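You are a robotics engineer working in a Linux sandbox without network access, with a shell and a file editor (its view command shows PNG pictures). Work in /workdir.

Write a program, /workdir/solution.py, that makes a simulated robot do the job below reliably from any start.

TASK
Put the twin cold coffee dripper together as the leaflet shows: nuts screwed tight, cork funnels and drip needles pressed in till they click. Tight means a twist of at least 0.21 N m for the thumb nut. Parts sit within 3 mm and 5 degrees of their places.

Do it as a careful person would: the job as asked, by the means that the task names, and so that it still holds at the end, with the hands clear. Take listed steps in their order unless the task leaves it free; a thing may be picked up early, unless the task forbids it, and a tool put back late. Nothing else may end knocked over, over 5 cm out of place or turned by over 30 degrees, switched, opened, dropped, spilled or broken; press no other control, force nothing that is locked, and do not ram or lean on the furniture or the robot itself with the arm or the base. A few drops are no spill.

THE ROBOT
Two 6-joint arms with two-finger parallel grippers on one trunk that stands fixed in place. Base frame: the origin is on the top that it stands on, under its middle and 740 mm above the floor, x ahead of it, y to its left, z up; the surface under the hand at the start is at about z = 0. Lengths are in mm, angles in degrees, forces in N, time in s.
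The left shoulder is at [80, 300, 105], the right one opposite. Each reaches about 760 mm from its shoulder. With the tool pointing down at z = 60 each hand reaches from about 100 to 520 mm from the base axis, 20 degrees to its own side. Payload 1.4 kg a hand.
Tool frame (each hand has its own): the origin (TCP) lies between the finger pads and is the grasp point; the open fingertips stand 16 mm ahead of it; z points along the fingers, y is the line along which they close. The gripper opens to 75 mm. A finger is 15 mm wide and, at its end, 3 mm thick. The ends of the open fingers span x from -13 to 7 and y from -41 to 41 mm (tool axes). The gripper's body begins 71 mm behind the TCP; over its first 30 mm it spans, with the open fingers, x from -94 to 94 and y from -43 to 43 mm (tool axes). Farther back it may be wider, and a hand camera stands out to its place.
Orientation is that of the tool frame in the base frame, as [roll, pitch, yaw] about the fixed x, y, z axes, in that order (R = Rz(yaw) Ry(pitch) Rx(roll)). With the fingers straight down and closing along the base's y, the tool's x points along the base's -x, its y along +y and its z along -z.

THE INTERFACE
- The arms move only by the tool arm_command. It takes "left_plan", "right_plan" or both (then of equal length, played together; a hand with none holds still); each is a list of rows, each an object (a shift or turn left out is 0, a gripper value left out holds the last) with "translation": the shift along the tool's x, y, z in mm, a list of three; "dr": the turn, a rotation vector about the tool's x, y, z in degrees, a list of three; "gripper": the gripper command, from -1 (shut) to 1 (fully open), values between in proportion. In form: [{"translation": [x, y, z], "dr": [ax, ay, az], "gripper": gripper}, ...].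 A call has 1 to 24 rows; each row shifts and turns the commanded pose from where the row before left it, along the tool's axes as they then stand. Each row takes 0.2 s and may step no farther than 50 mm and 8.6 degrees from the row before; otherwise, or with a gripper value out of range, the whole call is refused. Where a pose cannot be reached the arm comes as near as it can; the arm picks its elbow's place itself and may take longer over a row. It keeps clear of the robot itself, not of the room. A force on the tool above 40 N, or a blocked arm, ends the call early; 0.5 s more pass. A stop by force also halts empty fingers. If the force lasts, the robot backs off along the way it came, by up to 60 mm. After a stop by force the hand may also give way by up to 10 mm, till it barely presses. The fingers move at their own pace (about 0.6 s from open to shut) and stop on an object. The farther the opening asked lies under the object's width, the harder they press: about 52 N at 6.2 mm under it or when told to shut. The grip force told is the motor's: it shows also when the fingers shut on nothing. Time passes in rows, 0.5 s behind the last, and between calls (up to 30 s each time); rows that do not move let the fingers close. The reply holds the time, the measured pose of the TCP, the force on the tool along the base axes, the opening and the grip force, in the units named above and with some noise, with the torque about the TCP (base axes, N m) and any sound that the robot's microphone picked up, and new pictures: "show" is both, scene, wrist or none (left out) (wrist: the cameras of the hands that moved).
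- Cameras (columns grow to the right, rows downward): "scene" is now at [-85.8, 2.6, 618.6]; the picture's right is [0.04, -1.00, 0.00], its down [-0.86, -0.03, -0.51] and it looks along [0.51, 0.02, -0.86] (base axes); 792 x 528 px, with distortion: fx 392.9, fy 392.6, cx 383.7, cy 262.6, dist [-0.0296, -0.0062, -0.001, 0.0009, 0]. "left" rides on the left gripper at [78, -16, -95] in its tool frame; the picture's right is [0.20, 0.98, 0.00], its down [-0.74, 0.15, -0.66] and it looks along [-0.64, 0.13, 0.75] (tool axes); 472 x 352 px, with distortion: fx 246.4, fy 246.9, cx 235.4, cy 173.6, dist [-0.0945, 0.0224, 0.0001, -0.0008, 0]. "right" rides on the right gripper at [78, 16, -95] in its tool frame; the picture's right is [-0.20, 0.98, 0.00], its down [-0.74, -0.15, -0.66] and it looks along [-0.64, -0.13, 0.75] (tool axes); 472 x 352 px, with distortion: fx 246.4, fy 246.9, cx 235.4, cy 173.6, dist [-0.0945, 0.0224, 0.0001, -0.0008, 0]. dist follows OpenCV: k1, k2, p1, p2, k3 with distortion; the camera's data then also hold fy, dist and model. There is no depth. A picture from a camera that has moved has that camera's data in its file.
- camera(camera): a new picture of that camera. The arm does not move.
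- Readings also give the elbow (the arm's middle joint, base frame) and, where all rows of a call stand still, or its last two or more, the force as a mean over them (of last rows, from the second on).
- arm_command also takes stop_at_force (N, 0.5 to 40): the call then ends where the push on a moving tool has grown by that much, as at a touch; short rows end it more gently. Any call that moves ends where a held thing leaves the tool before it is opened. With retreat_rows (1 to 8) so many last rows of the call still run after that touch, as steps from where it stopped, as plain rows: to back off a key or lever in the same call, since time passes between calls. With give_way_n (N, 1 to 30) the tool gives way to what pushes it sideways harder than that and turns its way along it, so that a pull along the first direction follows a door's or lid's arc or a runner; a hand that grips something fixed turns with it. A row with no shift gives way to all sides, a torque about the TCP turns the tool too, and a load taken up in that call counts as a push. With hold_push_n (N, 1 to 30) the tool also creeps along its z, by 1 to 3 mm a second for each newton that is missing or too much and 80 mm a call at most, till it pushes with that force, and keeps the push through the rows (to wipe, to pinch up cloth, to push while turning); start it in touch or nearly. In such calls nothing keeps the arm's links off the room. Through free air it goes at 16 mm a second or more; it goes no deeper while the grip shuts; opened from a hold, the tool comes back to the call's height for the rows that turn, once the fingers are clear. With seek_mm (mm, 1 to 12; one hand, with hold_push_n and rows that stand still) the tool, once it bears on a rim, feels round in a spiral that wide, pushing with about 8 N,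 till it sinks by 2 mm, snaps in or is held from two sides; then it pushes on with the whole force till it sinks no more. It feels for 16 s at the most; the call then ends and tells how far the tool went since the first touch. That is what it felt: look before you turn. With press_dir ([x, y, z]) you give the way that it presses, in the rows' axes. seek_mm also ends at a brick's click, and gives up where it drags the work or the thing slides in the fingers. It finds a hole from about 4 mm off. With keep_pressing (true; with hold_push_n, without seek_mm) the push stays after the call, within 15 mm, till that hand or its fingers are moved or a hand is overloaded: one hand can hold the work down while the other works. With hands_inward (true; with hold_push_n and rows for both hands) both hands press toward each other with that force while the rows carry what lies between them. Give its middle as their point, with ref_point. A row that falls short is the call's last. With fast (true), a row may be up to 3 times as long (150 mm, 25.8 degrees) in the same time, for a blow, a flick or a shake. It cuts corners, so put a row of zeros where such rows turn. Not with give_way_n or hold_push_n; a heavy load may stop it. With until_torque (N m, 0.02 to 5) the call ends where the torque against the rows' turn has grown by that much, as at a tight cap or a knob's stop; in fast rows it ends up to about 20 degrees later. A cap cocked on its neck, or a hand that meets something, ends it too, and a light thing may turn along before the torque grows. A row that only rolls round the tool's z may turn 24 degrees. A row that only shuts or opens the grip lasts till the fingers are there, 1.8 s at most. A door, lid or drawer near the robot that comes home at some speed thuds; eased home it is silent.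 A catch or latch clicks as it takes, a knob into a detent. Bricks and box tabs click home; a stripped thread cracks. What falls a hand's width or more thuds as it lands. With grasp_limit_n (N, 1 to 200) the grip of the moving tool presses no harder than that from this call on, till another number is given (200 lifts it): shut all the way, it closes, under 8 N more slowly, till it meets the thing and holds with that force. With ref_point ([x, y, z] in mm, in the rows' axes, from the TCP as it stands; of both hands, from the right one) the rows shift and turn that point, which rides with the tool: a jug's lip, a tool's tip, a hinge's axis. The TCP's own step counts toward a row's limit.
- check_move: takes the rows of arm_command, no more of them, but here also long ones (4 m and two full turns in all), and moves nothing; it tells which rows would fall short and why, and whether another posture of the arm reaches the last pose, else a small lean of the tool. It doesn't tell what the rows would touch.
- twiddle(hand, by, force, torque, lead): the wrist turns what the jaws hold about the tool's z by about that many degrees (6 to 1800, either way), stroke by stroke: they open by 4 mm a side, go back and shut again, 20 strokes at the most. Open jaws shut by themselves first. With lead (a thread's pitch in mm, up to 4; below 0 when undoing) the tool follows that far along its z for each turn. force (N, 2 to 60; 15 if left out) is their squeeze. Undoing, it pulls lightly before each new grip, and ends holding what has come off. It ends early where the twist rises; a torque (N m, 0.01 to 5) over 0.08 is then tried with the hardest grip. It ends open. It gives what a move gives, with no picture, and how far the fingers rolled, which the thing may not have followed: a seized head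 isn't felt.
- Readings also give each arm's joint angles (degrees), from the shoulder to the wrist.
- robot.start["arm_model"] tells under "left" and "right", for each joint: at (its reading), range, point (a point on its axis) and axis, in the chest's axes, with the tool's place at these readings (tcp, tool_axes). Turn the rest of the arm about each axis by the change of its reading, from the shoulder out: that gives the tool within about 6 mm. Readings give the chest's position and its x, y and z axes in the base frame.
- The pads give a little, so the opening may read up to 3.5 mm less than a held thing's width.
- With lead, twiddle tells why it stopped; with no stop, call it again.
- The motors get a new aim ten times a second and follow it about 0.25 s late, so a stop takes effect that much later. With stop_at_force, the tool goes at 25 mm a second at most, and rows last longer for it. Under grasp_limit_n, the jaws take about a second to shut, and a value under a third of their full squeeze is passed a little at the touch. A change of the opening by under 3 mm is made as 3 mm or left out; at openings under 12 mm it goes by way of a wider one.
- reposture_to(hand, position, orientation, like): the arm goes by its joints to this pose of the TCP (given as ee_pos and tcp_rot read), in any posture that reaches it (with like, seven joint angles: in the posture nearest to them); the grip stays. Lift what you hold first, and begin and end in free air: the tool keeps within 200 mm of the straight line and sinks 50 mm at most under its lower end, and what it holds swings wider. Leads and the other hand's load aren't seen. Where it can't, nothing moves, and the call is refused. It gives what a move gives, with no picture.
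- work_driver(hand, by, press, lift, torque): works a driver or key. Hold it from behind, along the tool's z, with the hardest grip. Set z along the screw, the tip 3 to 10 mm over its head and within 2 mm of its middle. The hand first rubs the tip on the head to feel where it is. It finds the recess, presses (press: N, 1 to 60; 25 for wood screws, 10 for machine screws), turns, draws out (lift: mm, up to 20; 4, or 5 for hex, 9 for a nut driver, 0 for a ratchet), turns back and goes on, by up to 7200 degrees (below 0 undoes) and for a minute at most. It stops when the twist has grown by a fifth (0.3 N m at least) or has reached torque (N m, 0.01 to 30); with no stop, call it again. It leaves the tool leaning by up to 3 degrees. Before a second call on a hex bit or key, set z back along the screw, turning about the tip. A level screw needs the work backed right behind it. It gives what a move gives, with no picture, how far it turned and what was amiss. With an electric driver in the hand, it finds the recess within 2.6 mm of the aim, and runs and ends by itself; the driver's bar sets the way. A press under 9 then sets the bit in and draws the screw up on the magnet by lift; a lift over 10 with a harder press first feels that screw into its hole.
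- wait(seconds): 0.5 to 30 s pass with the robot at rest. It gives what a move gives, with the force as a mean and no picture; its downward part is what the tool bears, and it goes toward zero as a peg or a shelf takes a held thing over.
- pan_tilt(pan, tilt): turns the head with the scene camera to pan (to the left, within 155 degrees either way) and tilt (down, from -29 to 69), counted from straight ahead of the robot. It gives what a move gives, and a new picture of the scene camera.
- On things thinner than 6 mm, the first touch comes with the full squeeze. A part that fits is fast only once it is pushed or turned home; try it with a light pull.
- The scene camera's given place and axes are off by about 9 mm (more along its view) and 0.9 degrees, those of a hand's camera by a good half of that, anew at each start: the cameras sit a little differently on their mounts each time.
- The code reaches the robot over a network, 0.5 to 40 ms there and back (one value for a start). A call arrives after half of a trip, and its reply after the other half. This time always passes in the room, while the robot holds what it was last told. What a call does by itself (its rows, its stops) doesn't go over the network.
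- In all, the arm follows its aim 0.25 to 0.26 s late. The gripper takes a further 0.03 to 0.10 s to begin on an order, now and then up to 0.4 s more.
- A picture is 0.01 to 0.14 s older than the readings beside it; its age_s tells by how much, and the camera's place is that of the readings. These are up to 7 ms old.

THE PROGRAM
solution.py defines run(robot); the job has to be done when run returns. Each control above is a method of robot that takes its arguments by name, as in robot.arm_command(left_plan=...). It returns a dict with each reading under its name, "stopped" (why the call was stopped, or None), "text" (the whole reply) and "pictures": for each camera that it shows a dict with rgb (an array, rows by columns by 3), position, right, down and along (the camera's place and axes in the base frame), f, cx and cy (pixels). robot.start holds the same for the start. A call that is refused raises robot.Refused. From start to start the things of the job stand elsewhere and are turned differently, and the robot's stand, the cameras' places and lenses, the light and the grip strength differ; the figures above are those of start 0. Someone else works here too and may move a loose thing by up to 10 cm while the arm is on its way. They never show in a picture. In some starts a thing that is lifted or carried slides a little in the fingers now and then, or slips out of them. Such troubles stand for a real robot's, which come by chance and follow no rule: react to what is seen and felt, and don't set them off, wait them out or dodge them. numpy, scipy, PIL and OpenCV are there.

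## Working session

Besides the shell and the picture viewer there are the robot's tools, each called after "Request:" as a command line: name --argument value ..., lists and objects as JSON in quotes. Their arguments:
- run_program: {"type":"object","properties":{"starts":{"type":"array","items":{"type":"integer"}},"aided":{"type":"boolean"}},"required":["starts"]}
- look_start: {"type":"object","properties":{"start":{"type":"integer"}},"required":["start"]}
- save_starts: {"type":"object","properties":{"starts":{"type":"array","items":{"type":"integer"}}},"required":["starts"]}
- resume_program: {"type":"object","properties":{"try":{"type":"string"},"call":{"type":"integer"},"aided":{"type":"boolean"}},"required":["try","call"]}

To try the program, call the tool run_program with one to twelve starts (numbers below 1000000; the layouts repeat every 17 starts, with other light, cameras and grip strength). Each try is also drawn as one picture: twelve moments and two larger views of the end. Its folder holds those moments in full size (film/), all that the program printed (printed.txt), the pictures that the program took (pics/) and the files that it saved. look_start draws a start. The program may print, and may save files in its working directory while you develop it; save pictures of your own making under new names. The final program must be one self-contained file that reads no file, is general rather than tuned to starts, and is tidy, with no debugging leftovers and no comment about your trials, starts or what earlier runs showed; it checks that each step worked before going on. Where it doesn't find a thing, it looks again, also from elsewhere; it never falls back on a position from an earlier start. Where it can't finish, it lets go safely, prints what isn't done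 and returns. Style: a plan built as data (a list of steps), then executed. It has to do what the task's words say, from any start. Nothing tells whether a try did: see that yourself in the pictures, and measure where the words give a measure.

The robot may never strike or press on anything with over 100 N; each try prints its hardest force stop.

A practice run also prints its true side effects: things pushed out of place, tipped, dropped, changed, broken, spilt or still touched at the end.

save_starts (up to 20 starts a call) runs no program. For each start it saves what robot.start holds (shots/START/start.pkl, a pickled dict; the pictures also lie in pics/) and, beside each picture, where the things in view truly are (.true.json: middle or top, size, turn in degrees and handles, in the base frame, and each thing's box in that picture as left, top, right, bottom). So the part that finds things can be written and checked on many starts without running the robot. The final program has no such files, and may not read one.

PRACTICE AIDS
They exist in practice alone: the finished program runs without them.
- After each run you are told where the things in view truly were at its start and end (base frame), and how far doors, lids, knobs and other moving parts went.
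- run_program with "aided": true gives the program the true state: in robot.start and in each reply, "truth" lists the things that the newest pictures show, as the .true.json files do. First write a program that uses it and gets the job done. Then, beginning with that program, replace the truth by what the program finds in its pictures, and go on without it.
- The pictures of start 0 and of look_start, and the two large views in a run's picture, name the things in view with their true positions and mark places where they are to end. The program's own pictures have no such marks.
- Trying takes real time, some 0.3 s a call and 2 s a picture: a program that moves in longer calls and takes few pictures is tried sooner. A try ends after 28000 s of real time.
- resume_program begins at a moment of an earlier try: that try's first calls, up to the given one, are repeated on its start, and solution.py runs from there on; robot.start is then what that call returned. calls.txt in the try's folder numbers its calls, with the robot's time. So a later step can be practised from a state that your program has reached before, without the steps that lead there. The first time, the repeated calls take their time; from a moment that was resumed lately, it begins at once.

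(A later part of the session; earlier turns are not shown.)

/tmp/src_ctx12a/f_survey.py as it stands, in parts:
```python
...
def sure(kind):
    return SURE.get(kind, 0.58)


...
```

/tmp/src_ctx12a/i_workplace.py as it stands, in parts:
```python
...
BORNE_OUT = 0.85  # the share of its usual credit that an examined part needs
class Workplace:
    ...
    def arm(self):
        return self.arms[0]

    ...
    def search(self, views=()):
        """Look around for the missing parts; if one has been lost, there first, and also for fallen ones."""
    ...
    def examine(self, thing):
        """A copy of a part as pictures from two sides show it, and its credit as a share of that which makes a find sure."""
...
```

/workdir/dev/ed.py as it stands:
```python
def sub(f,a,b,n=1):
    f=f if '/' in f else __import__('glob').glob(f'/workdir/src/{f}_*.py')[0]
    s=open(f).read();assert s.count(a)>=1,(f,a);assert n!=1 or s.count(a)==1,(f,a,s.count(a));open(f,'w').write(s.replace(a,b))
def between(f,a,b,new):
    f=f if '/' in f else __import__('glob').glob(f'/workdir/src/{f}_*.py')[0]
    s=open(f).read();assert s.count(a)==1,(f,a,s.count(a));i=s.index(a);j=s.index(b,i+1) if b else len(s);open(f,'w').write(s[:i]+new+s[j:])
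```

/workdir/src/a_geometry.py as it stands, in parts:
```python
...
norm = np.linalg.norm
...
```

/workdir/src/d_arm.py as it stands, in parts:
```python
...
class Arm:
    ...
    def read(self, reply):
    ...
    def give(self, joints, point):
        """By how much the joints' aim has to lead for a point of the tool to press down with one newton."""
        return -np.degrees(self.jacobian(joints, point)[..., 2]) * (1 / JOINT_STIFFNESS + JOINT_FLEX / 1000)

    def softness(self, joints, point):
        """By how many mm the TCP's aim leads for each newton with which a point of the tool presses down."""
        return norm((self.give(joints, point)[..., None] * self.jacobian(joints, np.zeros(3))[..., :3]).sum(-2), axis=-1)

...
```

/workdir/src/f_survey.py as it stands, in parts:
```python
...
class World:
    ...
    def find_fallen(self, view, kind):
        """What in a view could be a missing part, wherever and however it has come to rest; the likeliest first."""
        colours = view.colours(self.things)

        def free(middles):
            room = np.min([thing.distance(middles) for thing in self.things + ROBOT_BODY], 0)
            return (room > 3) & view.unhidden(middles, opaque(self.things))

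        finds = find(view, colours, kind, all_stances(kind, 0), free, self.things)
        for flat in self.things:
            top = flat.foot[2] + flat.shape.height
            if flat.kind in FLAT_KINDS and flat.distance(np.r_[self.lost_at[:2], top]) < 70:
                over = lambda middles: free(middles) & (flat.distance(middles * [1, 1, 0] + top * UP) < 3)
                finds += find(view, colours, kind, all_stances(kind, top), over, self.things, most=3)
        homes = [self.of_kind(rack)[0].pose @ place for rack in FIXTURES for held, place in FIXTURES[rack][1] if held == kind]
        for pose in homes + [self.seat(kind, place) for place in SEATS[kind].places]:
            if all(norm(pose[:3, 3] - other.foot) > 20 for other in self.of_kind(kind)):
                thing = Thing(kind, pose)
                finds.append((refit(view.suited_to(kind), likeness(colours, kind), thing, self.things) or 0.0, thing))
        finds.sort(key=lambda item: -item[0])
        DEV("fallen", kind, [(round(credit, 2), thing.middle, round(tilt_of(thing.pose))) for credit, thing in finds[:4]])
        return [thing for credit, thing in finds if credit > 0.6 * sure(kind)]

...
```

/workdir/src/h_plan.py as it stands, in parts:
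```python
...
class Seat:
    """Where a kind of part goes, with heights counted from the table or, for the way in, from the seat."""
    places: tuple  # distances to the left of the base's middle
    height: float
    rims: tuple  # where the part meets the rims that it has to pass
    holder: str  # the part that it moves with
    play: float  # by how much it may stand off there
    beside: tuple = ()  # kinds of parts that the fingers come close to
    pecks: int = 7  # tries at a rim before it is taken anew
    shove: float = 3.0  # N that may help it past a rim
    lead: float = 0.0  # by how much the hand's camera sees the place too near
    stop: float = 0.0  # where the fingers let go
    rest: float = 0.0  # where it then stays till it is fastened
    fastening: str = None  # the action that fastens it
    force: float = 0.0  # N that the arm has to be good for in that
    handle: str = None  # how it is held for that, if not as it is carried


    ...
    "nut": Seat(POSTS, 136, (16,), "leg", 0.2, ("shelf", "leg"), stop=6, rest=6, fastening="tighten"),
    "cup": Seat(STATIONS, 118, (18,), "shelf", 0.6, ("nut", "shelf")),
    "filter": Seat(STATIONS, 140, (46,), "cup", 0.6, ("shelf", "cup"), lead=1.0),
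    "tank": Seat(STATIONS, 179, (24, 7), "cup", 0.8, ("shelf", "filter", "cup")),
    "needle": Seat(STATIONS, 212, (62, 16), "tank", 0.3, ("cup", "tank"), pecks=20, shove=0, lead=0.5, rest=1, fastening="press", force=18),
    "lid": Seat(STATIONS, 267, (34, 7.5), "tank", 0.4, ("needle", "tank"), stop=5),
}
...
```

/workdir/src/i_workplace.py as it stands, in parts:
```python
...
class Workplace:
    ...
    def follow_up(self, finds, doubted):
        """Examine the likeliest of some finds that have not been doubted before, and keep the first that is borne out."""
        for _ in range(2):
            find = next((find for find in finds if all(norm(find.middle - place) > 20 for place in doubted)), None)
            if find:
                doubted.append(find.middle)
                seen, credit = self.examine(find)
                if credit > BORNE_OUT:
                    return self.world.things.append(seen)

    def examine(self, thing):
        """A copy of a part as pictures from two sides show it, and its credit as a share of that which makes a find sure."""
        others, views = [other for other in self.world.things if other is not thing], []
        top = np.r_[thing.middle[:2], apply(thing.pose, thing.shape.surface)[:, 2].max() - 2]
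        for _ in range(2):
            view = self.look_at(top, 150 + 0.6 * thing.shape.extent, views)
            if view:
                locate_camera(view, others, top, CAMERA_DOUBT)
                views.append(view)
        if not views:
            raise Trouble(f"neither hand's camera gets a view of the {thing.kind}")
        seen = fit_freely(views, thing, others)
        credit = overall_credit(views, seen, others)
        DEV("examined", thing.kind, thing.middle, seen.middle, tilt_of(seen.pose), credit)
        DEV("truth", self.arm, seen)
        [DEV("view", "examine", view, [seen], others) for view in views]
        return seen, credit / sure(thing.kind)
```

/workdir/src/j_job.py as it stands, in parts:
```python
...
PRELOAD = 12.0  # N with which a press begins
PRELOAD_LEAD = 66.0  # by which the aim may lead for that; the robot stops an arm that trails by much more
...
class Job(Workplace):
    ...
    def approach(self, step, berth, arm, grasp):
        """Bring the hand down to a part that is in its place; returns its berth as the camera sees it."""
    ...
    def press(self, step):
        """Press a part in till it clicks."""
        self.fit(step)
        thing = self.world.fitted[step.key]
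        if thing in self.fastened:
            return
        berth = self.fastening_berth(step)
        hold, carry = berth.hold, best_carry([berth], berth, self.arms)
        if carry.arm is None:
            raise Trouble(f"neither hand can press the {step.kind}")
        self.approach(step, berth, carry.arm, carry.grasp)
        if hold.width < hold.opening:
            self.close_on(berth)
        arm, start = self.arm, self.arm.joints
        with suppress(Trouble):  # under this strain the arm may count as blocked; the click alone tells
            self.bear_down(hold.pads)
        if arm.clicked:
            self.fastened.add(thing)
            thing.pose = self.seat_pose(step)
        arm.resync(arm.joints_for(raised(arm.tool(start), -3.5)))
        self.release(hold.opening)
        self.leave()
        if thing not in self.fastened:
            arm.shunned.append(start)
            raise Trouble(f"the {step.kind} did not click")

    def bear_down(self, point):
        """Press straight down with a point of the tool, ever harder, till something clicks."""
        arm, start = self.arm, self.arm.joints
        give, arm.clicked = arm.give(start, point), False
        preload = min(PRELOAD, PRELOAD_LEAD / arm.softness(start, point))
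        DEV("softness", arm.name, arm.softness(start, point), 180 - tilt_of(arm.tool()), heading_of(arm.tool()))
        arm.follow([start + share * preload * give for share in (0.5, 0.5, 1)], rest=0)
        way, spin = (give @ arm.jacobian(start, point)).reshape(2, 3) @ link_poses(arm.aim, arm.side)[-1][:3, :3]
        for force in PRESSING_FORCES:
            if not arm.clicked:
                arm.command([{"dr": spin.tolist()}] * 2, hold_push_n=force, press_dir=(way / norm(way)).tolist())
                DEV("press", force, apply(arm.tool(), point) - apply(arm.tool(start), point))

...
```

View /tmp/m.jpg

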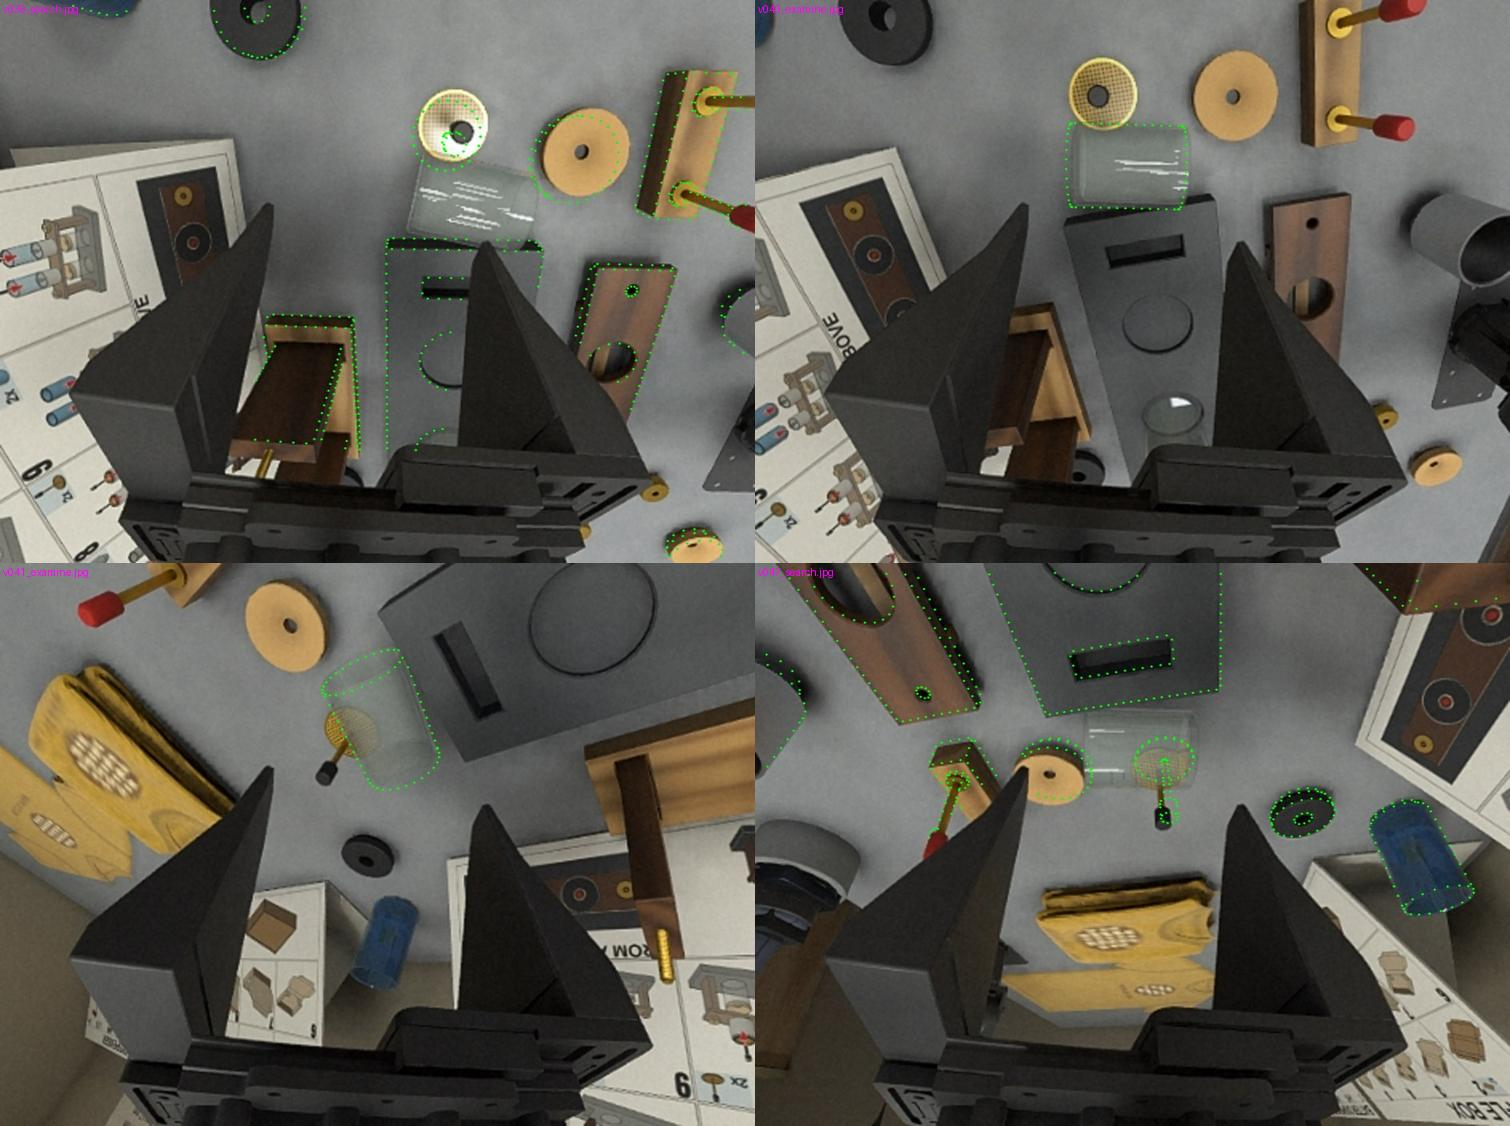

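```bash
cd /workdir && cat > /tmp/bias.py <<'EOF'
import glob,re,sys,numpy as np,collections
Y0=[-30,70,70,270,-80,270,-230,170,70,270,20,-30,70,270,270,170,270]
HOLD={'flask':None,'cork':'flask','leg':None,'shelf':None,'nut':'leg','cup':'shelf','filter':'cup','tank':'cup','needle':'tank','lid':'tank'}
A=collections.defaultdict(list);F=collections.defaultdict(list)
for f in sorted(sum([glob.glob(f'runs/{p}_start*/log.txt') for p in sys.argv[1:]],[])):
    y0=Y0[int(re.search(r'start(\d+)',f)[1])%17];L=open(f).read().split('\n');pos={};head=0
    for i,l in enumerate(L):
        if l.startswith('bring'): head=float(l.split()[-1])
        if l.startswith('VERIFY'):
            m=re.match(r'VERIFY \w+ the (left |right |)(\w+)',l);side,kind=m[1].strip(),m[2]
            t=next((x for x in L[i+1:i+3] if 'truth' in x),None)
            if not t: continue
            c=np.array(eval(re.search(r'\[.*?\]',t)[0]));s={'left':1,'right':-1,'':0}[side]
            d=c[:2]-[370,y0+s*(115 if kind in('leg','nut') else 50)]
            if np.abs(d).max()>6: continue
            pos[kind,side]=d;h=HOLD[kind];hd=np.zeros(2) if h is None else pos.get((h,'' if h=='shelf' else side))
            if hd is None: continue
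            r=d-hd;a=np.radians(head);A[kind].append([*d,*r,r@[np.cos(a),np.sin(a)],r@[-np.sin(a),np.cos(a)]])
        if l.startswith('FINAL'):
            for k,c,t in eval(l[6:]):
                if k in HOLD and abs(c[0]-370)<8 and (c[2]>50):
                    dy=c[1]-y0;dy=dy-np.sign(dy)*(0 if k=='shelf' else 115 if k in('leg','nut') else 50)
                    if abs(dy)<8: F[k].append([c[0]-370,dy,np.hypot(c[0]-370,dy)])
np.set_printoptions(precision=2,suppress=True)
for k,v in A.items(): v=np.array(v);print(k,len(v),'abs',v[:,:2].mean(0),'rel',v[:,2:4].mean(0),'along/across',v[:,4:].mean(0),'sd',v[:,4:].std(0))
for k,v in F.items(): v=np.array(v);print('final',k,len(v),v[:,:2].mean(0),v[:,:2].std(0),np.sort(v[:,2])[-6:])
EOF
python3 /tmp/bias.py 043 047 052; sed -n 1,180p src/b_shapes.py | sed -n '/^SHAPES\|^STATION\|^CLOSE_UP/,/^}/p'
```

```text
flask 62 abs [-0.1  -0.06] rel [-0.1  -0.06] along/across [-0.21 -0.06] sd [0.82 0.66]
cork 30 abs [-0.13 -0.03] rel [-0.03  0.07] along/across [-0.05  0.08] sd [0.24 0.41]
leg 52 abs [0.02 0.  ] rel [0.02 0.  ] along/across [ 0.02 -0.  ] sd [0.14 0.  ]
shelf 20 abs [-0.05 -0.45] rel [-0.05 -0.45] along/across [0.15 0.05] sd [0.79 0.8 ]
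nut 19 abs [0. 0.] rel [0. 0.] along/across [-0.07 -0.01] sd [0.2  0.25]
cup 37 abs [ 0.3  -0.46] rel [ 0.32 -0.05] along/across [0.35 0.31] sd [1.2  1.09]
filter 36 abs [ 0.81 -0.36] rel [0.5  0.11] along/across [0.61 0.4 ] sd [0.94 0.86]
tank 33 abs [ 0.3  -0.42] rel [0.   0.03] along/across [-0.12  0.03] sd [1.17 0.68]
needle 15 abs [ 0.6 -0.4] rel [ 0.27 -0.07] along/across [0.3  0.19] sd [0.77 0.38]
lid 28 abs [ 1.11 -0.39] rel [ 0.75 -0.07] along/across [0.81 0.08] sd [1.06 0.74]
final shelf 19 [ 0.16 -0.42] [0.36 0.49] [1. 1. 1. 1. 1. 1.]
final leg 46 [0.33 0.13] [1.34 0.65] [1.   1.   1.   1.41 7.07 7.21]
final flask 57 [0.   0.05] [1.03 0.8 ] [1.41 1.41 1.41 1.41 2.83 5.39]
final cork 38 [ 0.29 -0.08] [1.19 0.98] [1.41 1.41 1.41 3.61 3.61 5.39]
final cup 35 [ 0.74 -0.49] [0.69 0.65] [1.41 2.   2.   2.   2.   2.24]
final tank 31 [ 0.9  -0.48] [0.82 0.88] [2.   2.24 2.24 2.24 2.24 2.24]
final lid 28 [ 1.11 -0.39] [0.94 0.82] [2.24 2.24 2.24 2.24 2.83 3.  ]
final filter 17 [ 1.   -0.47] [1.03 0.98] [2.   2.24 2.24 2.24 2.24 3.16]
final nut 24 [0. 0.] [0.   0.41] [0. 0. 1. 1. 1. 1.]
final needle 14 [ 1.  -0.5] [0.85 0.98] [2.   2.   2.24 2.24 2.24 2.24]
STATION, POST = 50.0, 115.0  # distances of a flask and of a leg from the middle of the base
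SHAPES = {
    "base": Shape([Block(55, 145, 0, 24)], both(Round(28.5, 24, 24, y=STATION)) + both(Block(28.5, 8.5, 24, 24, y=POST))),
    "leg rack": Shape([Block(37, 75, 0, 18)]),
    "needle rack": Shape([Block(15, 45, 0, 24)]),
    "shelf rest": Shape([Block(34, 112, 0, 12)]),
    "pump stand": Shape([Block(56, 56, 0, 138), Block(37, 37, 138, 184)]),
    "flask": Shape([Round(27, 0, 72)], clear=True),
    "cork": Shape([Round(28, 7.6, 16), Round(23, 0, 7.6)]),
    "leg": Shape([Block(27.6, 7.8, 0, 117.5), Round(2.8, 118, 144)]),
    "shelf": Shape([Block(29, 132, 0, 10)], both(Round(20, 10, 10, y=STATION)) + both(Round(4, 10, 10, y=POST))),
    "nut": Shape([Round(13.3, 0, 16)], [Round(3.1, 16, 16)]),
    "cup": Shape([Round(27, 18, 68, 23.6), Round(16.2, 0, 18)]),
    "filter": Shape([Round(23, 1, 2.6), Round(2.3, 3, 46), Round(6, 46.5, 60)]),
    "tank": Shape([Round(27.7, 7, 95), Round(22.5, 0, 7)], clear=True),
    "needle": Shape([Round(6, 68, 88), Round(3, 0, 68), Round(8, 16, 19)]),
    "lid": Shape([Round(28, 7.5, 16, 8), Round(23.6, 0, 7.5, 8)]),
}
CLOSE_UP_SHAPES = {"flask": Shape([Round(26.7, 3.2, 73.2, 23.7)], [Round(23.5, 10.1, 10.1)], clear=True)}


@dataclass(eq=False)
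class Thing:
    kind: str
    pose: np.ndarray
    shape: Shape = None

    def __post_init__(self):
        self.shape = self.shape or SHAPES[self.kind]

    @property
    def foot(self):
        return self.pose[:3, 3]

    @property
    def middle(self):
        return apply(self.pose, UP * self.shape.height / 2)

    @property
    def upright(self):
        return tilt_of(self.pose) < 30

    @property
    def directed(self):
        """Whether it shows how the thing is turned on the table."""
        return not (self.shape.round and self.upright)

    def close_up(self, pose=None):
        """A copy, in another pose if one is given, with the edges that show from nearby."""
        return Thing(self.kind, self.pose if pose is None else pose, CLOSE_UP_SHAPES.get(self.kind))

    def edges(self, eye, spacing):
        """Points on the edges that show from the eye, and the directions of the edges there."""
        local_eye = apply(inv(self.pose), eye)
        marks = [line for mark in self.shape.marks for line in mark.lines(local_eye, spacing)]
        lines = np.vstack(marks + [line for solid in self.shape.solids for line in solid.lines(local_eye, spacing)])
        points, directions = apply(self.pose, lines[:, :3]), lines[:, 3:] @ self.pose[:3, :3].T
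        shown = ~self.hides(points, eye)
        shown[:sum(map(len, marks))] |= self.shape.clear
        return points[shown], directions[shown]

    def near_sight(self, points, eye):
        """A quick test of whether the thing could stand between the eye and any of the points."""
        way = points - eye
        share = np.clip(way @ (self.foot - eye) / (way * way).sum(1), 0, 1)
        return norm(eye + way * share[:, None] - self.foot, axis=1).min() < self.shape.extent

    def hides(self, points, eye, inset=0.3):
        start = apply(inv(self.pose), points)
        way = apply(inv(self.pose), eye) - start
        way[np.abs(way) < 1e-9] = 1e-9
        hidden = np.zeros(len(points), bool)
        for solid in self.shape.solids:
            a, b = (solid.bottom + inset - start[:, 2]) / way[:, 2], (solid.top - inset - start[:, 2]) / way[:, 2]
            enter, leave = solid.crossing(start, way, inset)
            hidden |= np.maximum(np.maximum(np.minimum(a, b), enter), 0) < np.minimum(np.minimum(np.maximum(a, b), leave), 1)
        return hidden

    def near(self, points, reach):
        return np.abs(points - self.foot).max(-1) < self.shape.extent + reach

    def distance(self, points):
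        local = apply(inv(self.pose), points)
        height = local[..., 2]
        return np.min([corner_distance(s.side_distance(local), np.maximum(s.bottom - height, height - s.top)) for s in self.shape.solids], 0)
```

```bash
cd /workdir && cat > /tmp/e1.py <<'EOF'
exec(open('/workdir/dev/ed.py').read())
sub('j','''        self.approach(step, berth, carry.arm, carry.grasp)
        if hold.width''','''        carry.arm.clicked = False
        self.approach(step, berth, carry.arm, carry.grasp)
        if hold.width''')
sub('j','''        give, arm.clicked = arm.give(start, point), False
        preload = min(PRELOAD, PRELOAD_LEAD / arm.softness(start, point))
''','''        give, preload = arm.give(start, point), min(PRELOAD, PRELOAD_LEAD / arm.softness(start, point))
''')
sub('f','''        return [thing for credit, thing in finds if credit > 0.6 * sure(kind)]''','''        return [(credit / sure(kind), thing) for credit, thing in finds if credit > 0.6 * sure(kind)]''')
sub('f','''however it has come to rest; the likeliest first."""''','''however it has come to rest, with its share of a sure credit; best first."""''')
between('i','''        for _ in range(2):
            find = next(''','''    def examine(''','''        for _ in range(2):
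            glimpse, find = next((item for item in finds if all(norm(item[1].middle - place) > 20 for place in doubted)), (0, None))
            if find:
                doubted.append(find.middle)
                seen, credit = self.examine(find)
                if max(credit, 1.1 * np.sqrt(max(credit, 0) * glimpse)) > BORNE_OUT:
                    return self.world.things.append(seen)

''')
sub('h','''("nut", "shelf")),''','''("nut", "shelf"), lead=-0.3),''')
sub('h','''("shelf", "cup"), lead=1.0)''','''("shelf", "cup"), lead=0.6)''')
sub('h','''("needle", "tank"), stop=5)''','''("needle", "tank"), lead=-0.6, stop=5)''')
sub('h','''by how much the hand's camera sees the place too near''','''by how much the part would land short of its place, along the hand's heading''')
EOF
python3 /tmp/e1.py; sed -n '/def follow_up/,/def examine/p' src/i_*; grep -H "TROUBLE\|^lost" runs/052*/log.txt | cut -c6-170; cat dev/sum.py
```

```text
    def follow_up(self, finds, doubted):
        """Examine the likeliest of some finds that have not been doubted before, and keep the first that is borne out."""
        for _ in range(2):
            glimpse, find = next((item for item in finds if all(norm(item[1].middle - place) > 20 for place in doubted)), (0, None))
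            if find:
                doubted.append(find.middle)
                seen, credit = self.examine(find)
                if max(credit, 1.1 * np.sqrt(max(credit, 0) * glimpse)) > BORNE_OUT:
                    return self.world.things.append(seen)

    def examine(self, thing):
052_start27/log.txt:TROUBLE fit the right leg the leg has slid in the fingers
052_start27/log.txt:TROUBLE fit the right tank the tank does not go in
052_start28/log.txt:TROUBLE fit the shelf the shelf does not go in
052_start28/log.txt:TROUBLE fit the right nut the nut has slid in the fingers
052_start28/log.txt:TROUBLE fit the right nut the nut has slid in the fingers
052_start28/log.txt:TROUBLE fit the right nut the nut has slid in the fingers
052_start28/log.txt:TROUBLE fit the right nut the nut has slid in the fingers
052_start28/log.txt:TROUBLE fit the right nut the nut has slid in the fingers
052_start28/log.txt:TROUBLE fit the right nut the nut has slid in the fingers
052_start30/log.txt:TROUBLE fit the right flask the flask sits askew
052_start30/log.txt:TROUBLE fit the right flask the flask has slid in the fingers
052_start30/log.txt:TROUBLE fit the right flask the left arm was stopped in row 10 (left hand): the held thing left the tool; the commanded pose is now the measured 
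052_start30/log.txt:lost flask [454.47  68.11 111.84]
052_start30/log.txt:TROUBLE fit the right flask no flask is to be found
052_start32/log.txt:TROUBLE fit the left leg the leg has slid in the fingers
052_start32/log.txt:TROUBLE fit the right cup the left hand has come down on something
052_start32/log.txt:TROUBLE fit the right cup the cup has slid in the fingers
052_start33/log.txt:lost lid [475.17 152.48   0.  ]
052_start34/log.txt:TROUBLE fit the shelf the shelf has slid in the fingers
052_start35/log.txt:lost nut [204.01 305.84   0.  ]
052_start35/log.txt:TROUBLE fit the right nut the nut has slid in the fingers
052_start35/log.txt:lost cup [476.7  245.18  -0.  ]
052_start36/log.txt:TROUBLE fit the left cork the left arm fell short
052_start36/log.txt:TROUBLE press the right cork the cork did not click
052_start36/log.txt:TROUBLE press the right cork the cork did not click
052_start36/log.txt:TROUBLE press the right cork the cork did not click
052_start36/log.txt:TROUBLE press the right cork the cork did not click
052_start36/log.txt:TROUBLE press the right cork the cork did not click
052_start36/log.txt:TROUBLE press the right cork the cork did not click
052_start36/log.txt:TROUBLE press the right cork the cork did not click
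052_start36/log.txt:TROUBLE press the right cork the cork did not click
import sys,glob,re
for f in sorted(glob.glob(f'/workdir/runs/{sys.argv[1]}*/log.txt'),key=lambda f:int(re.search(r'start(\d+)',f)[1])):
    L=open(f).read().splitlines();print('==',f.split('/')[-2],L[-1]);step='survey';cnt={}
    for l in L:
        if l.startswith('STEP'): step=' '.join(l.split()[1:-4]).replace('the ','')
        elif l.startswith(('TROUBLE','lost','SLID','CRASH','  REFUSED','NOTE')): print('   ',step,'|',l[:170])
        elif l.startswith('take') and l.split(']')[-2].split()[-1] in('0.','-0.') or l.startswith('take') and float(l.split()[-1])>5: print('   ',step,'| stage',l[:110])
        elif l.startswith('goal'): cnt[step]=cnt.get(step,0)+1
        elif l.startswith('  #') and 'heard' in l and 'snap' not in l: print('   ',step,'|',l[:150])
    many={k.rsplit(' ',1)[0]:v for k,v in cnt.items() if v>(2 if any(x in k for x in('tank','needle','lid')) else 1)}
    if many: print('    pecks',many)
```

```bash
cd /workdir && grep -H -A1 "left the tool\|left the fingers" runs/039*/log.txt runs/04[37]*/log.txt | grep -v "  #\|^--" | cut -c6-120; grep -h "softness" runs/052*/log.txt | awk '$4>40' | tr '\n' ';'; grep -c "blocked" runs/052*/log.txt; grep -h "^examined" runs/04[3-7]*/log.txt runs/052*/log.txt | awk '{print $2,$(NF-1),$NF}' | sort | awk '{a[$1]=a[$1]" "$3"("int($2)")"} END{for(k in a)print k,a[k]}' | cut -c1-700
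```

```text
039_start4/log.txt:TROUBLE fit the left flask the left arm was stopped: stopped in row 4 (left hand): the held thin
043_start12/log.txt:TROUBLE fit the left flask the left arm was stopped in row 10 (left hand): the held thing left 
043_start14/log.txt:TROUBLE fit the shelf the left arm was stopped in row 6 (left hand): the held thing left the to
043_start9/log.txt:TROUBLE fit the left cup the left arm was stopped in row 6 (left hand): the held thing left the 
047_start23/log.txt:TROUBLE fit the right flask the right arm was stopped in row 8 (right hand): the held thing lef
softness left 4.89 49.47 -79.45;softness right 5.25 57.69 89.78;softness left 5.46 58.33 -90.59;softness right 5.26 57.54 80.02;softness left 4.85 49.57 -69.91;softness left 5.39 61.83 10.1;softness left 4.47 57.84 -39.75;softness left 4.58 57.95 30.32;softness left 4.62 57.87 29.39;softness left 4.96 61.96 19.25;softness left 4.56 50.06 40.02;softness left 4.46 57.87 30.09;softness left 5.61 61.57 10.17;softness right 4.81 49.85 80.59;softness left 5.1 61.77 19.86;softness left 5.63 61.67 9.99;runs/052_start27/log.txt:0
runs/052_start28/log.txt:0
runs/052_start29/log.txt:0
runs/052_start30/log.txt:0
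runs/052_start31/log.txt:0
runs/052_start32/log.txt:0
runs/052_start33/log.txt:0
runs/052_start34/log.txt:0
runs/052_start35/log.txt:0
runs/052_start36/log.txt:2
shelf  0.65(0)
leg  0.13(0) 0.14(0) 0.16(0) 0.18(0) 0.3(0) 0.37(0) 0.38(0) 0.4(0) 0.4(0) 0.41(0) 0.41(0) 0.41(0) 0.43(0) 0.44(0) 0.45(0) 0.47(0) 0.48(0) 0.5(0) 0.5(0) 0.51(0) 0.4(0) 0.11(2) 0.32(2) 0.5(3) 0.4(4) 0.58(6) 0.15(7) 0.15(85) 0.03(87) 0.08(90) 0.25(90) 0.27(90) 0.27(90) 0.3(90) 0.35(90) 0.51(92) 0.23(96) 0.35(99)
flask  0.31(0) 0.32(0) 0.33(0) 0.34(0) 0.37(0) 0.38(0) 0.41(0) 0.41(0) 0.43(0) 0.46(0) 0.08(12) 0.44(5) 0.0(88) 0.0(90) 0.06(90) 0.17(90) 0.35(90)
needle  0.39(0) 0.49(0)
cork  0.67(0) 0.77(0) 0.79(0) 0.79(0) 0.8(0) 0.81(0) 0.82(0) 0.83(0) 0.85(0) 0.86(0) 0.88(0) 0.88(0) 0.88(0) 0.89(0) 0.9(0)
```

```bash
cd /workdir && python3 dev/sum.py 052 | grep -v "did not click" | cut -c1-190; grep -v "^  #\|^route\|^   thing\|pic \|^review\|^settle\|^pinpoint\|^poise\|^lower" runs/052_start28/log.txt | sed -n '/STEP fit the right nut/,/STEP tighten the right nut/p' | cut -c1-150 | head -90
```

```text
== 052_start27 END sim 1328.6 real 2318 cpu 76 rss 334
    fit right leg state_136.pkl | SLID [  7.89   1.95 -27.88] 27.37
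    fit right leg state_136.pkl | TROUBLE fit the right leg the leg has slid in the fingers
    fit right nut state_260.pkl | stage take nut [185.7  322.64   0.  ] left 39.21 10.0 50.0 to [240. 240.   0.] 0.0
    fit right tank state_439.pkl | TROUBLE fit the right tank the tank does not go in
    pecks {'fit right tank': 8}
== 052_start28 END sim 1402.2 real 2408 cpu 76 rss 334
    fit shelf state_150.pkl | TROUBLE fit the shelf the shelf does not go in
    fit right nut state_302.pkl | stage take nut [417.2 277.8  -0. ] left 42.08 30.0 -120.0 to [220. 200.   0.] 0.0
    fit right nut state_302.pkl | SLID [-0.12 -0.14  2.32] 10.9
    fit right nut state_302.pkl | TROUBLE fit the right nut the nut has slid in the fingers
    fit right nut state_338.pkl | SLID [ 0.   -0.2   1.61] 10.59
    fit right nut state_338.pkl | TROUBLE fit the right nut the nut has slid in the fingers
    fit right nut state_355.pkl | SLID [-0.16 -0.22  2.26] 12.95
    fit right nut state_355.pkl | TROUBLE fit the right nut the nut has slid in the fingers
    fit right nut state_370.pkl | SLID [-0.2  -0.35  2.51] 12.1
    fit right nut state_370.pkl | TROUBLE fit the right nut the nut has slid in the fingers
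    fit right nut state_385.pkl | SLID [-0.16 -0.25  2.41] 12.49
    fit right nut state_385.pkl | TROUBLE fit the right nut the nut has slid in the fingers
    fit right nut state_400.pkl | SLID [-0.1  -0.21  2.33] 11.06
    fit right nut state_400.pkl | TROUBLE fit the right nut the nut has slid in the fingers
    pecks {'fit right leg': 2, 'fit shelf': 5}
== 052_start29 END sim 1187.6 real 2237 cpu 69 rss 334
    fit right cork state_89.pkl | stage take cork [156.08 264.95   0.  ] left 41.68 20.0 20.0 to [ 320. -160.    0.] 0.0
    pecks {'fit left nut': 4}
== 052_start30 END sim 409.4 real 788 cpu 71 rss 348
    fit right flask state_36.pkl | TROUBLE fit the right flask the flask sits askew
    fit right flask state_54.pkl | stage take flask [393.01 217.13  20.43] left 48.82 13.0 -10.11 to [200. 600.   0.] 0.0
    fit right flask state_54.pkl | SLID [ 1.68  0.35 -9.57] 15.25
    fit right flask state_54.pkl | TROUBLE fit the right flask the flask has slid in the fingers
    fit right flask state_84.pkl | TROUBLE fit the right flask the left arm was stopped in row 10 (left hand): the held thing left the tool; the commanded pose is now the measured one
    fit right flask state_84.pkl | lost flask [454.47  68.11 111.84]
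    fit right flask state_94.pkl | TROUBLE fit the right flask no flask is to be found
== 052_start31 END sim 1076.0 real 2121 cpu 62 rss 333
    fit right cork state_83.pkl | stage take cork [623.5   17.01  -0.  ] left 37.49 46.0 10.0 to [140. 600.   0.] 0.0
== 052_start32 END sim 1123.1 real 2137 cpu 70 rss 332
    fit left leg state_106.pkl | SLID [ 2.1  -0.02 -6.84] 10.02
    fit left leg state_106.pkl | TROUBLE fit the left leg the leg has slid in the fingers
    fit right cup state_323.pkl | TROUBLE fit the right cup the left hand has come down on something
    fit right cup state_330.pkl | SLID [ 3.37 -0.57  1.32] 51.69
    fit right cup state_330.pkl | TROUBLE fit the right cup the cup has slid in the fingers
    fit right needle state_462.pkl | SLID [-6.66  5.87  1.05] 7.09
    pecks {'fit right needle': 7}
== 052_start33 END sim 1077.0 real 1981 cpu 75 rss 329
    fit right nut state_221.pkl | stage take nut [146.21 270.98  -0.  ] left 36.0 20.0 20.0 to [220. 600.   0.] 0.0
    fit right lid state_494.pkl | stage take lid [472.97 148.28   0.  ] left 41.63 10.0 -80.0 to [160. 560.   0.] 0.0
    fit right lid state_494.pkl | lost lid [475.17 152.48   0.  ]
    pecks {'fit right leg': 2, 'fit shelf': 2}
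== 052_start34 END sim 1180.1 real 2047 cpu 64 rss 334
    fit shelf state_141.pkl | SLID [ 0.1  -2.2   0.29] 101.85
    fit shelf state_141.pkl | TROUBLE fit the shelf the shelf has slid in the fingers
    fit right nut state_250.pkl | stage take nut [307.53 242.9    0.  ] left 42.17 10.0 -30.0 to [200. 200.   0.] 0.0
== 052_start35 END sim 1244.6 real 2111 cpu 64 rss 330
    fit right flask state_36.pkl | lost nut [204.01 305.84   0.  ]
    fit right cork state_90.pkl | stage take cork [ 623.74 -217.7    -0.  ] right 38.59 46.0 0.0 to [140. -80.   0.] 0.0
    fit right nut state_251.pkl | SLID [-0.16 -0.22  2.23] 10.11
    fit right nut state_251.pkl | TROUBLE fit the right nut the nut has slid in the fingers
    fit right cup state_357.pkl | lost cup [476.7  245.18  -0.  ]
== 052_start36 END sim 639.1 real 1046 cpu 54 rss 331
    fit left cork state_75.pkl | TROUBLE fit the left cork the left arm fell short
    pecks {'fit right flask': 2}
STEP fit the right nut state_302.pkl sim 581.0 real 1087
take nut [417.2 277.8  -0. ] left 42.08 30.0 -120.0 to [220. 200.   0.] 0.0
   truth nut [412.0, 285.0, 8.0] [0.0, 16.0] tilt 0 yaw -70.0 | believed-true [ 4.2  -5.46] -1.5 tilt 0.0
gripped 26.5 [-0.28 -0.53 -0.82  0.22 -0.48 -0.12]
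inhand [-0.2   0.24  0.83 -0.07 -2.23  0.  ] 34.2 [-0.18  0.48 -2.61 -0.03 -0.02  0.01] 34.2
   truth nut [387.0, 251.0, 104.0] [96.0, 113.0] tilt 2 yaw -70.0 | believed-true [ 4.05 -6.95] -1.6 tilt 1.3
bring 26.62 -79.85
inhand [-0.14  0.22  0.24 -0.06 -2.07  0.  ] 33.6 [ 0.2   0.    2.95  0.02 -6.59  0.  ] 37.8
   truth nut [210.0, 186.0, 111.0] [98.0, 125.0] tilt 20 yaw -29.0 | believed-true [ 5.39 -7.71] 4.2 tilt 20.5
inhand [-0.2   0.31 -0.12 -0.08 -2.18  0.  ] 33.6 [ 0.09  0.34  2.46  0.04 -9.87  0.01] 39.0
   truth nut [216.0, 204.0, 35.0] [27.0, 44.0] tilt 1 yaw -31.0 | believed-true [ 4.77 -6.12] -1.9 tilt 1.2
take nut [220.97 199.95   0.  ] right 52.08 22.0 70.15 to [ 376.82 -152.14  142.  ] 0.0
   truth nut [216.0, 207.0, 8.0] [0.0, 16.0] tilt 0 yaw -31.0 | believed-true [ 6.55 -5.81] -0.6 tilt 0.0
gripped 26.5 [-0.01 -1.24 -0.83  0.24  0.21  0.34]
inhand [-2.04 -0.04  2.   -0.02  1.72  0.  ] 13.03 [ 2.14  0.07  1.94 -0.05 13.58  0.01] 23.93
   truth nut [207.0, 175.0, 92.0] [83.0, 101.0] tilt 3 yaw -30.0 | believed-true [ 5.63 -5.06] 1.6 tilt 2.4
SLID [-0.12 -0.14  2.32] 10.9
TROUBLE fit the right nut the nut has slid in the fingers
bring 21.83 70.15
inhand [ 2.08  0.02 -0.75 -0.04 -0.26  0.  ] 19.95 [-0.01  0.08 -0.   -0.04  3.35  0.  ] 19.49
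   truth nut [195.0, 148.0, 106.0] [95.0, 117.0] tilt 12 yaw -31.0 | believed-true [ 5.1  -4.41] 6.3 tilt 1.3
inhand [ 2.06 -0.01 -0.78 -0.09 -1.98 -0.  ] 20.46 [ 2.01  0.18 -0.94 -0.03 -4.31  0.01] 19.62
   truth nut [210.0, 199.0, 29.0] [18.0, 40.0] tilt 12 yaw -31.0 | believed-true [ 6.22 -3.9 ] 5.4 tilt 1.2
STEP fit the right nut state_338.pkl sim 656.0 real 1188
take nut [221.3 204.3   0. ] right 55.08 22.0 70.15 to [ 376.82 -152.14  142.  ] 0.0
   truth nut [216.0, 209.0, 8.0] [0.0, 16.0] tilt 0 yaw -28.0 | believed-true [ 5.16 -5.88] 0.3 tilt 0.0
gripped 26.6 [-0.51 -0.42 -1.41  0.43 -0.2   0.06]
inhand [-0.18 -0.09  0.78 -0.07  1.83  0.  ] 12.99 [ 1.98 -0.06  1.31 -0.02 13.54  0.  ] 23.58
   truth nut [206.0, 178.0, 92.0] [83.0, 101.0] tilt 2 yaw -28.0 | believed-true [ 4.77 -5.85] 2.2 tilt 2.1
SLID [ 0.   -0.2   1.61] 10.59
TROUBLE fit the right nut the nut has slid in the fingers
bring 21.79 70.15
inhand [ 1.96  0.01 -0.74 -0.02 -0.29  0.  ] 20.18 [ 1.99 -0.05 -0.88 -0.06 -4.27 -0.01] 20.3
   truth nut [195.0, 149.0, 107.0] [95.0, 118.0] tilt 12 yaw -28.0 | believed-true [ 3.97 -5.  ] 6.2 tilt 1.3
inhand [-0.02 -0.05  0.17 -0.03 -0.06 -0.  ] 22.54 [ 2.18  0.2  -0.02  0.06 -3.41  0.02] 20.7
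   truth nut [210.0, 199.0, 29.0] [18.0, 40.0] tilt 12 yaw -28.0 | believed-true [ 5.59 -4.19] 5.1 tilt 1.3
STEP fit the right nut state_355.pkl sim 683.5 real 1230
take nut [221.07 204.51   0.  ] right 55.08 22.0 70.15 to [ 376.82 -152.14  142.  ] 0.0
   truth nut [217.0, 212.0, 8.0] [0.0, 16.0] tilt 0 yaw -28.0 | believed-true [ 6.14 -5.37] -0.5 tilt 0.0
gripped 26.5 [-0.34  0.05 -0.51  0.07  0.    0.15]
inhand [-2.07 -0.06  1.96 -0.    1.61  0.  ] 9.52 [ 2.14  0.07  1.97 -0.01 13.64  0.  ] 22.47
   truth nut [209.0, 183.0, 94.0] [86.0, 103.0] tilt 2 yaw -29.0 | believed-true [ 5.34 -5.75] 0.7 tilt 1.7
SLID [-0.16 -0.22  2.26] 12.95
TROUBLE fit the right nut the nut has slid in the fingers
bring 22.01 70.15
inhand [ 2.12  0.06 -0.77 -0.06 -0.33  0.  ] 20.24 [-2.01  0.08  1.05 -0.1   5.81  0.01] 20.34
   truth nut [195.0, 148.0, 109.0] [97.0, 120.0] tilt 12 yaw -28.0 | believed-true [ 4.98 -3.88] 6.8 tilt 1.2
inhand [ 2.07  0.08 -0.82 -0.1  -2.2   0.  ] 21.44 [-0.01  0.01  3.25 -0.07 13.66  0.02] 21.52
   truth nut [210.0, 199.0, 29.0] [18.0, 41.0] tilt 13 yaw -28.0 | believed-true [ 6.23 -4.49] 5.8 tilt 1.2
STEP fit the right nut state_370.pkl sim 709.3 real 1266
take nut [221.19 204.91   0.  ] right 55.07 22.0 70.15 to [ 376.82 -152.14  142.  ] 0.0
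   truth nut [216.0, 211.0, 8.0] [0.0, 16.0] tilt 0 yaw -28.0 | believed-true [ 6.93 -5.1 ] -0.7 tilt 0.0
gripped 26.6 [-0.44 -0.64 -0.22  0.3  -0.11 -0.03]
inhand [ 0.01 -0.23  1.29 -0.08  1.24  0.  ] 10.8 [ 2.03  0.09  2.26 -0.05 13.45  0.02] 22.9
   truth nut [208.0, 181.0, 93.0] [85.0, 102.0] tilt 2 yaw -28.0 | believed-true [ 5.69 -5.29] 0.1 tilt 1.7
SLID [-0.2  -0.35  2.51] 12.1
TROUBLE fit the right nut the nut has slid in the fingers
bring 21.95 70.15
inhand [ 0.04 -0.03  0.1  -0.02  1.45 -0.  ] 20.31 [ 0.1   0.04 -0.03 -0.01  3.59  0.  ] 20.41
   truth nut [195.0, 148.0, 108.0] [96.0, 119.0] tilt 12 yaw -28.0 | believed-true [ 4.59 -4.06] 6.4 tilt 1.2
inhand [ 1.98  0.03 -0.73 -0.08 -2.31 -0.  ] 21.43 [ 1.98  0.01 -0.88 -0.08 -4.42 -0.01] 20.94
   truth nut [210.0, 199.0, 29.0] [18.0, 41.0] tilt 13 yaw -28.0 | believed-true [ 5.71 -4.25] 5.5 tilt 1.0
STEP fit the right nut state_385.pkl sim 735.2 real 1301
take nut [220.27 203.64   0.  ] right 55.07 22.0 70.15 to [ 376.82 -152.14  142.  ] 0.0
   truth nut [215.0, 211.0, 8.0] [0.0, 16.0] tilt 0 yaw -28.0 | believed-true [ 5.94 -5.13] -0.4 tilt 0.0
gripped 26.6 [-0.41 -1.06 -0.44  0.05  0.09  0.06]
inhand [-0.03 -0.23  1.19 -0.08  1.36  0.  ] 9.67 [ 2.11  0.07  2.14 -0.02 13.6   0.01] 22.16
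   truth nut [206.0, 182.0, 95.0] [86.0, 103.0] tilt 2 yaw -28.0 | believed-true [ 5.39 -5.25] 0.8 tilt 1.6
SLID [-0.16 -0.25  2.41] 12.49
TROUBLE fit the right nut the nut has slid in the fingers
bring 21.87 70.15
inhand [ 2.02  0.03 -0.82 -0.08 -0.18  0.  ] 21.98 [ 1.99  0.06 -0.88 -0.04 -4.18  0.  ] 20.08
   truth nut [193.0, 149.0, 106.0] [95.0, 117.0] tilt 12 yaw -28.0 | believed-true [ 6.   -4.79] 6.0 tilt 1.5
inhand [ 1.96  0.02 -0.76 -0.1  -2.42 -0.  ] 20.81 [ 1.97  0.08 -0.82 -0.02 -4.44  0.  ] 20.48
   truth nut [210.0, 199.0, 29.0] [18.0, 41.0] tilt 13 yaw -28.0 | believed-true [ 5.83 -4.18] 5.6 tilt 1.0
STEP fit the right nut state_400.pkl sim 761.6 real 1336
take nut [220.89 205.13  -0.  ] right 55.07 22.0 70.15 to [ 376.82 -152.14  142.  ] 0.0
   truth nut [216.0, 213.0, 8.0] [0.0, 16.0] tilt 0 yaw -28.0 | believed-true [ 6.45 -6.07] 0.0 tilt 0.0
gripped 26.6 [-0.02 -0.35 -0.83  0.24 -0.01  0.06]
inhand [-2.04  0.04  1.93 -0.09  1.86  0.  ] 11.12 [ 2.12  0.03  1.95  0.01 13.74 -0.  ] 22.18
   truth nut [208.0, 183.0, 93.0] [84.0, 101.0] tilt 2 yaw -29.0 | believed-true [ 5.58 -6.37] 1.4 tilt 1.9
SLID [-0.1  -0.21  2.33] 11.06
TROUBLE fit the right nut the nut has slid in the fingers
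bring 21.86 70.15
inhand [ 2.1   0.06 -0.76 -0.05 -0.26  0.  ] 19.93 [ 1.99  0.16 -1.09 -0.04 -4.06  0.01] 19.18
   truth nut [195.0, 149.0, 106.0] [95.0, 118.0] tilt 12 yaw -29.0 | believed-true [ 5.03 -5.14] 6.7 tilt 1.0
inhand [ 2.06  0.01 -0.76 -0.02 -2.07  0.  ] 22.27 [ 2.    0.21 -1.02 -0.09 -4.3   0.01] 21.5
   truth nut [210.0, 200.0, 29.0] [17.0, 40.0] tilt 13 yaw -29.0 | believed-true [ 6.05 -4.93] 6.0 tilt 1.0
STEP fit the right nut state_415.pkl sim 787.8 real 1373
take nut [221.44 204.67   0.  ] right 55.08 22.0 70.15 to [ 376.82 -152.14  142.  ] 0.0
```

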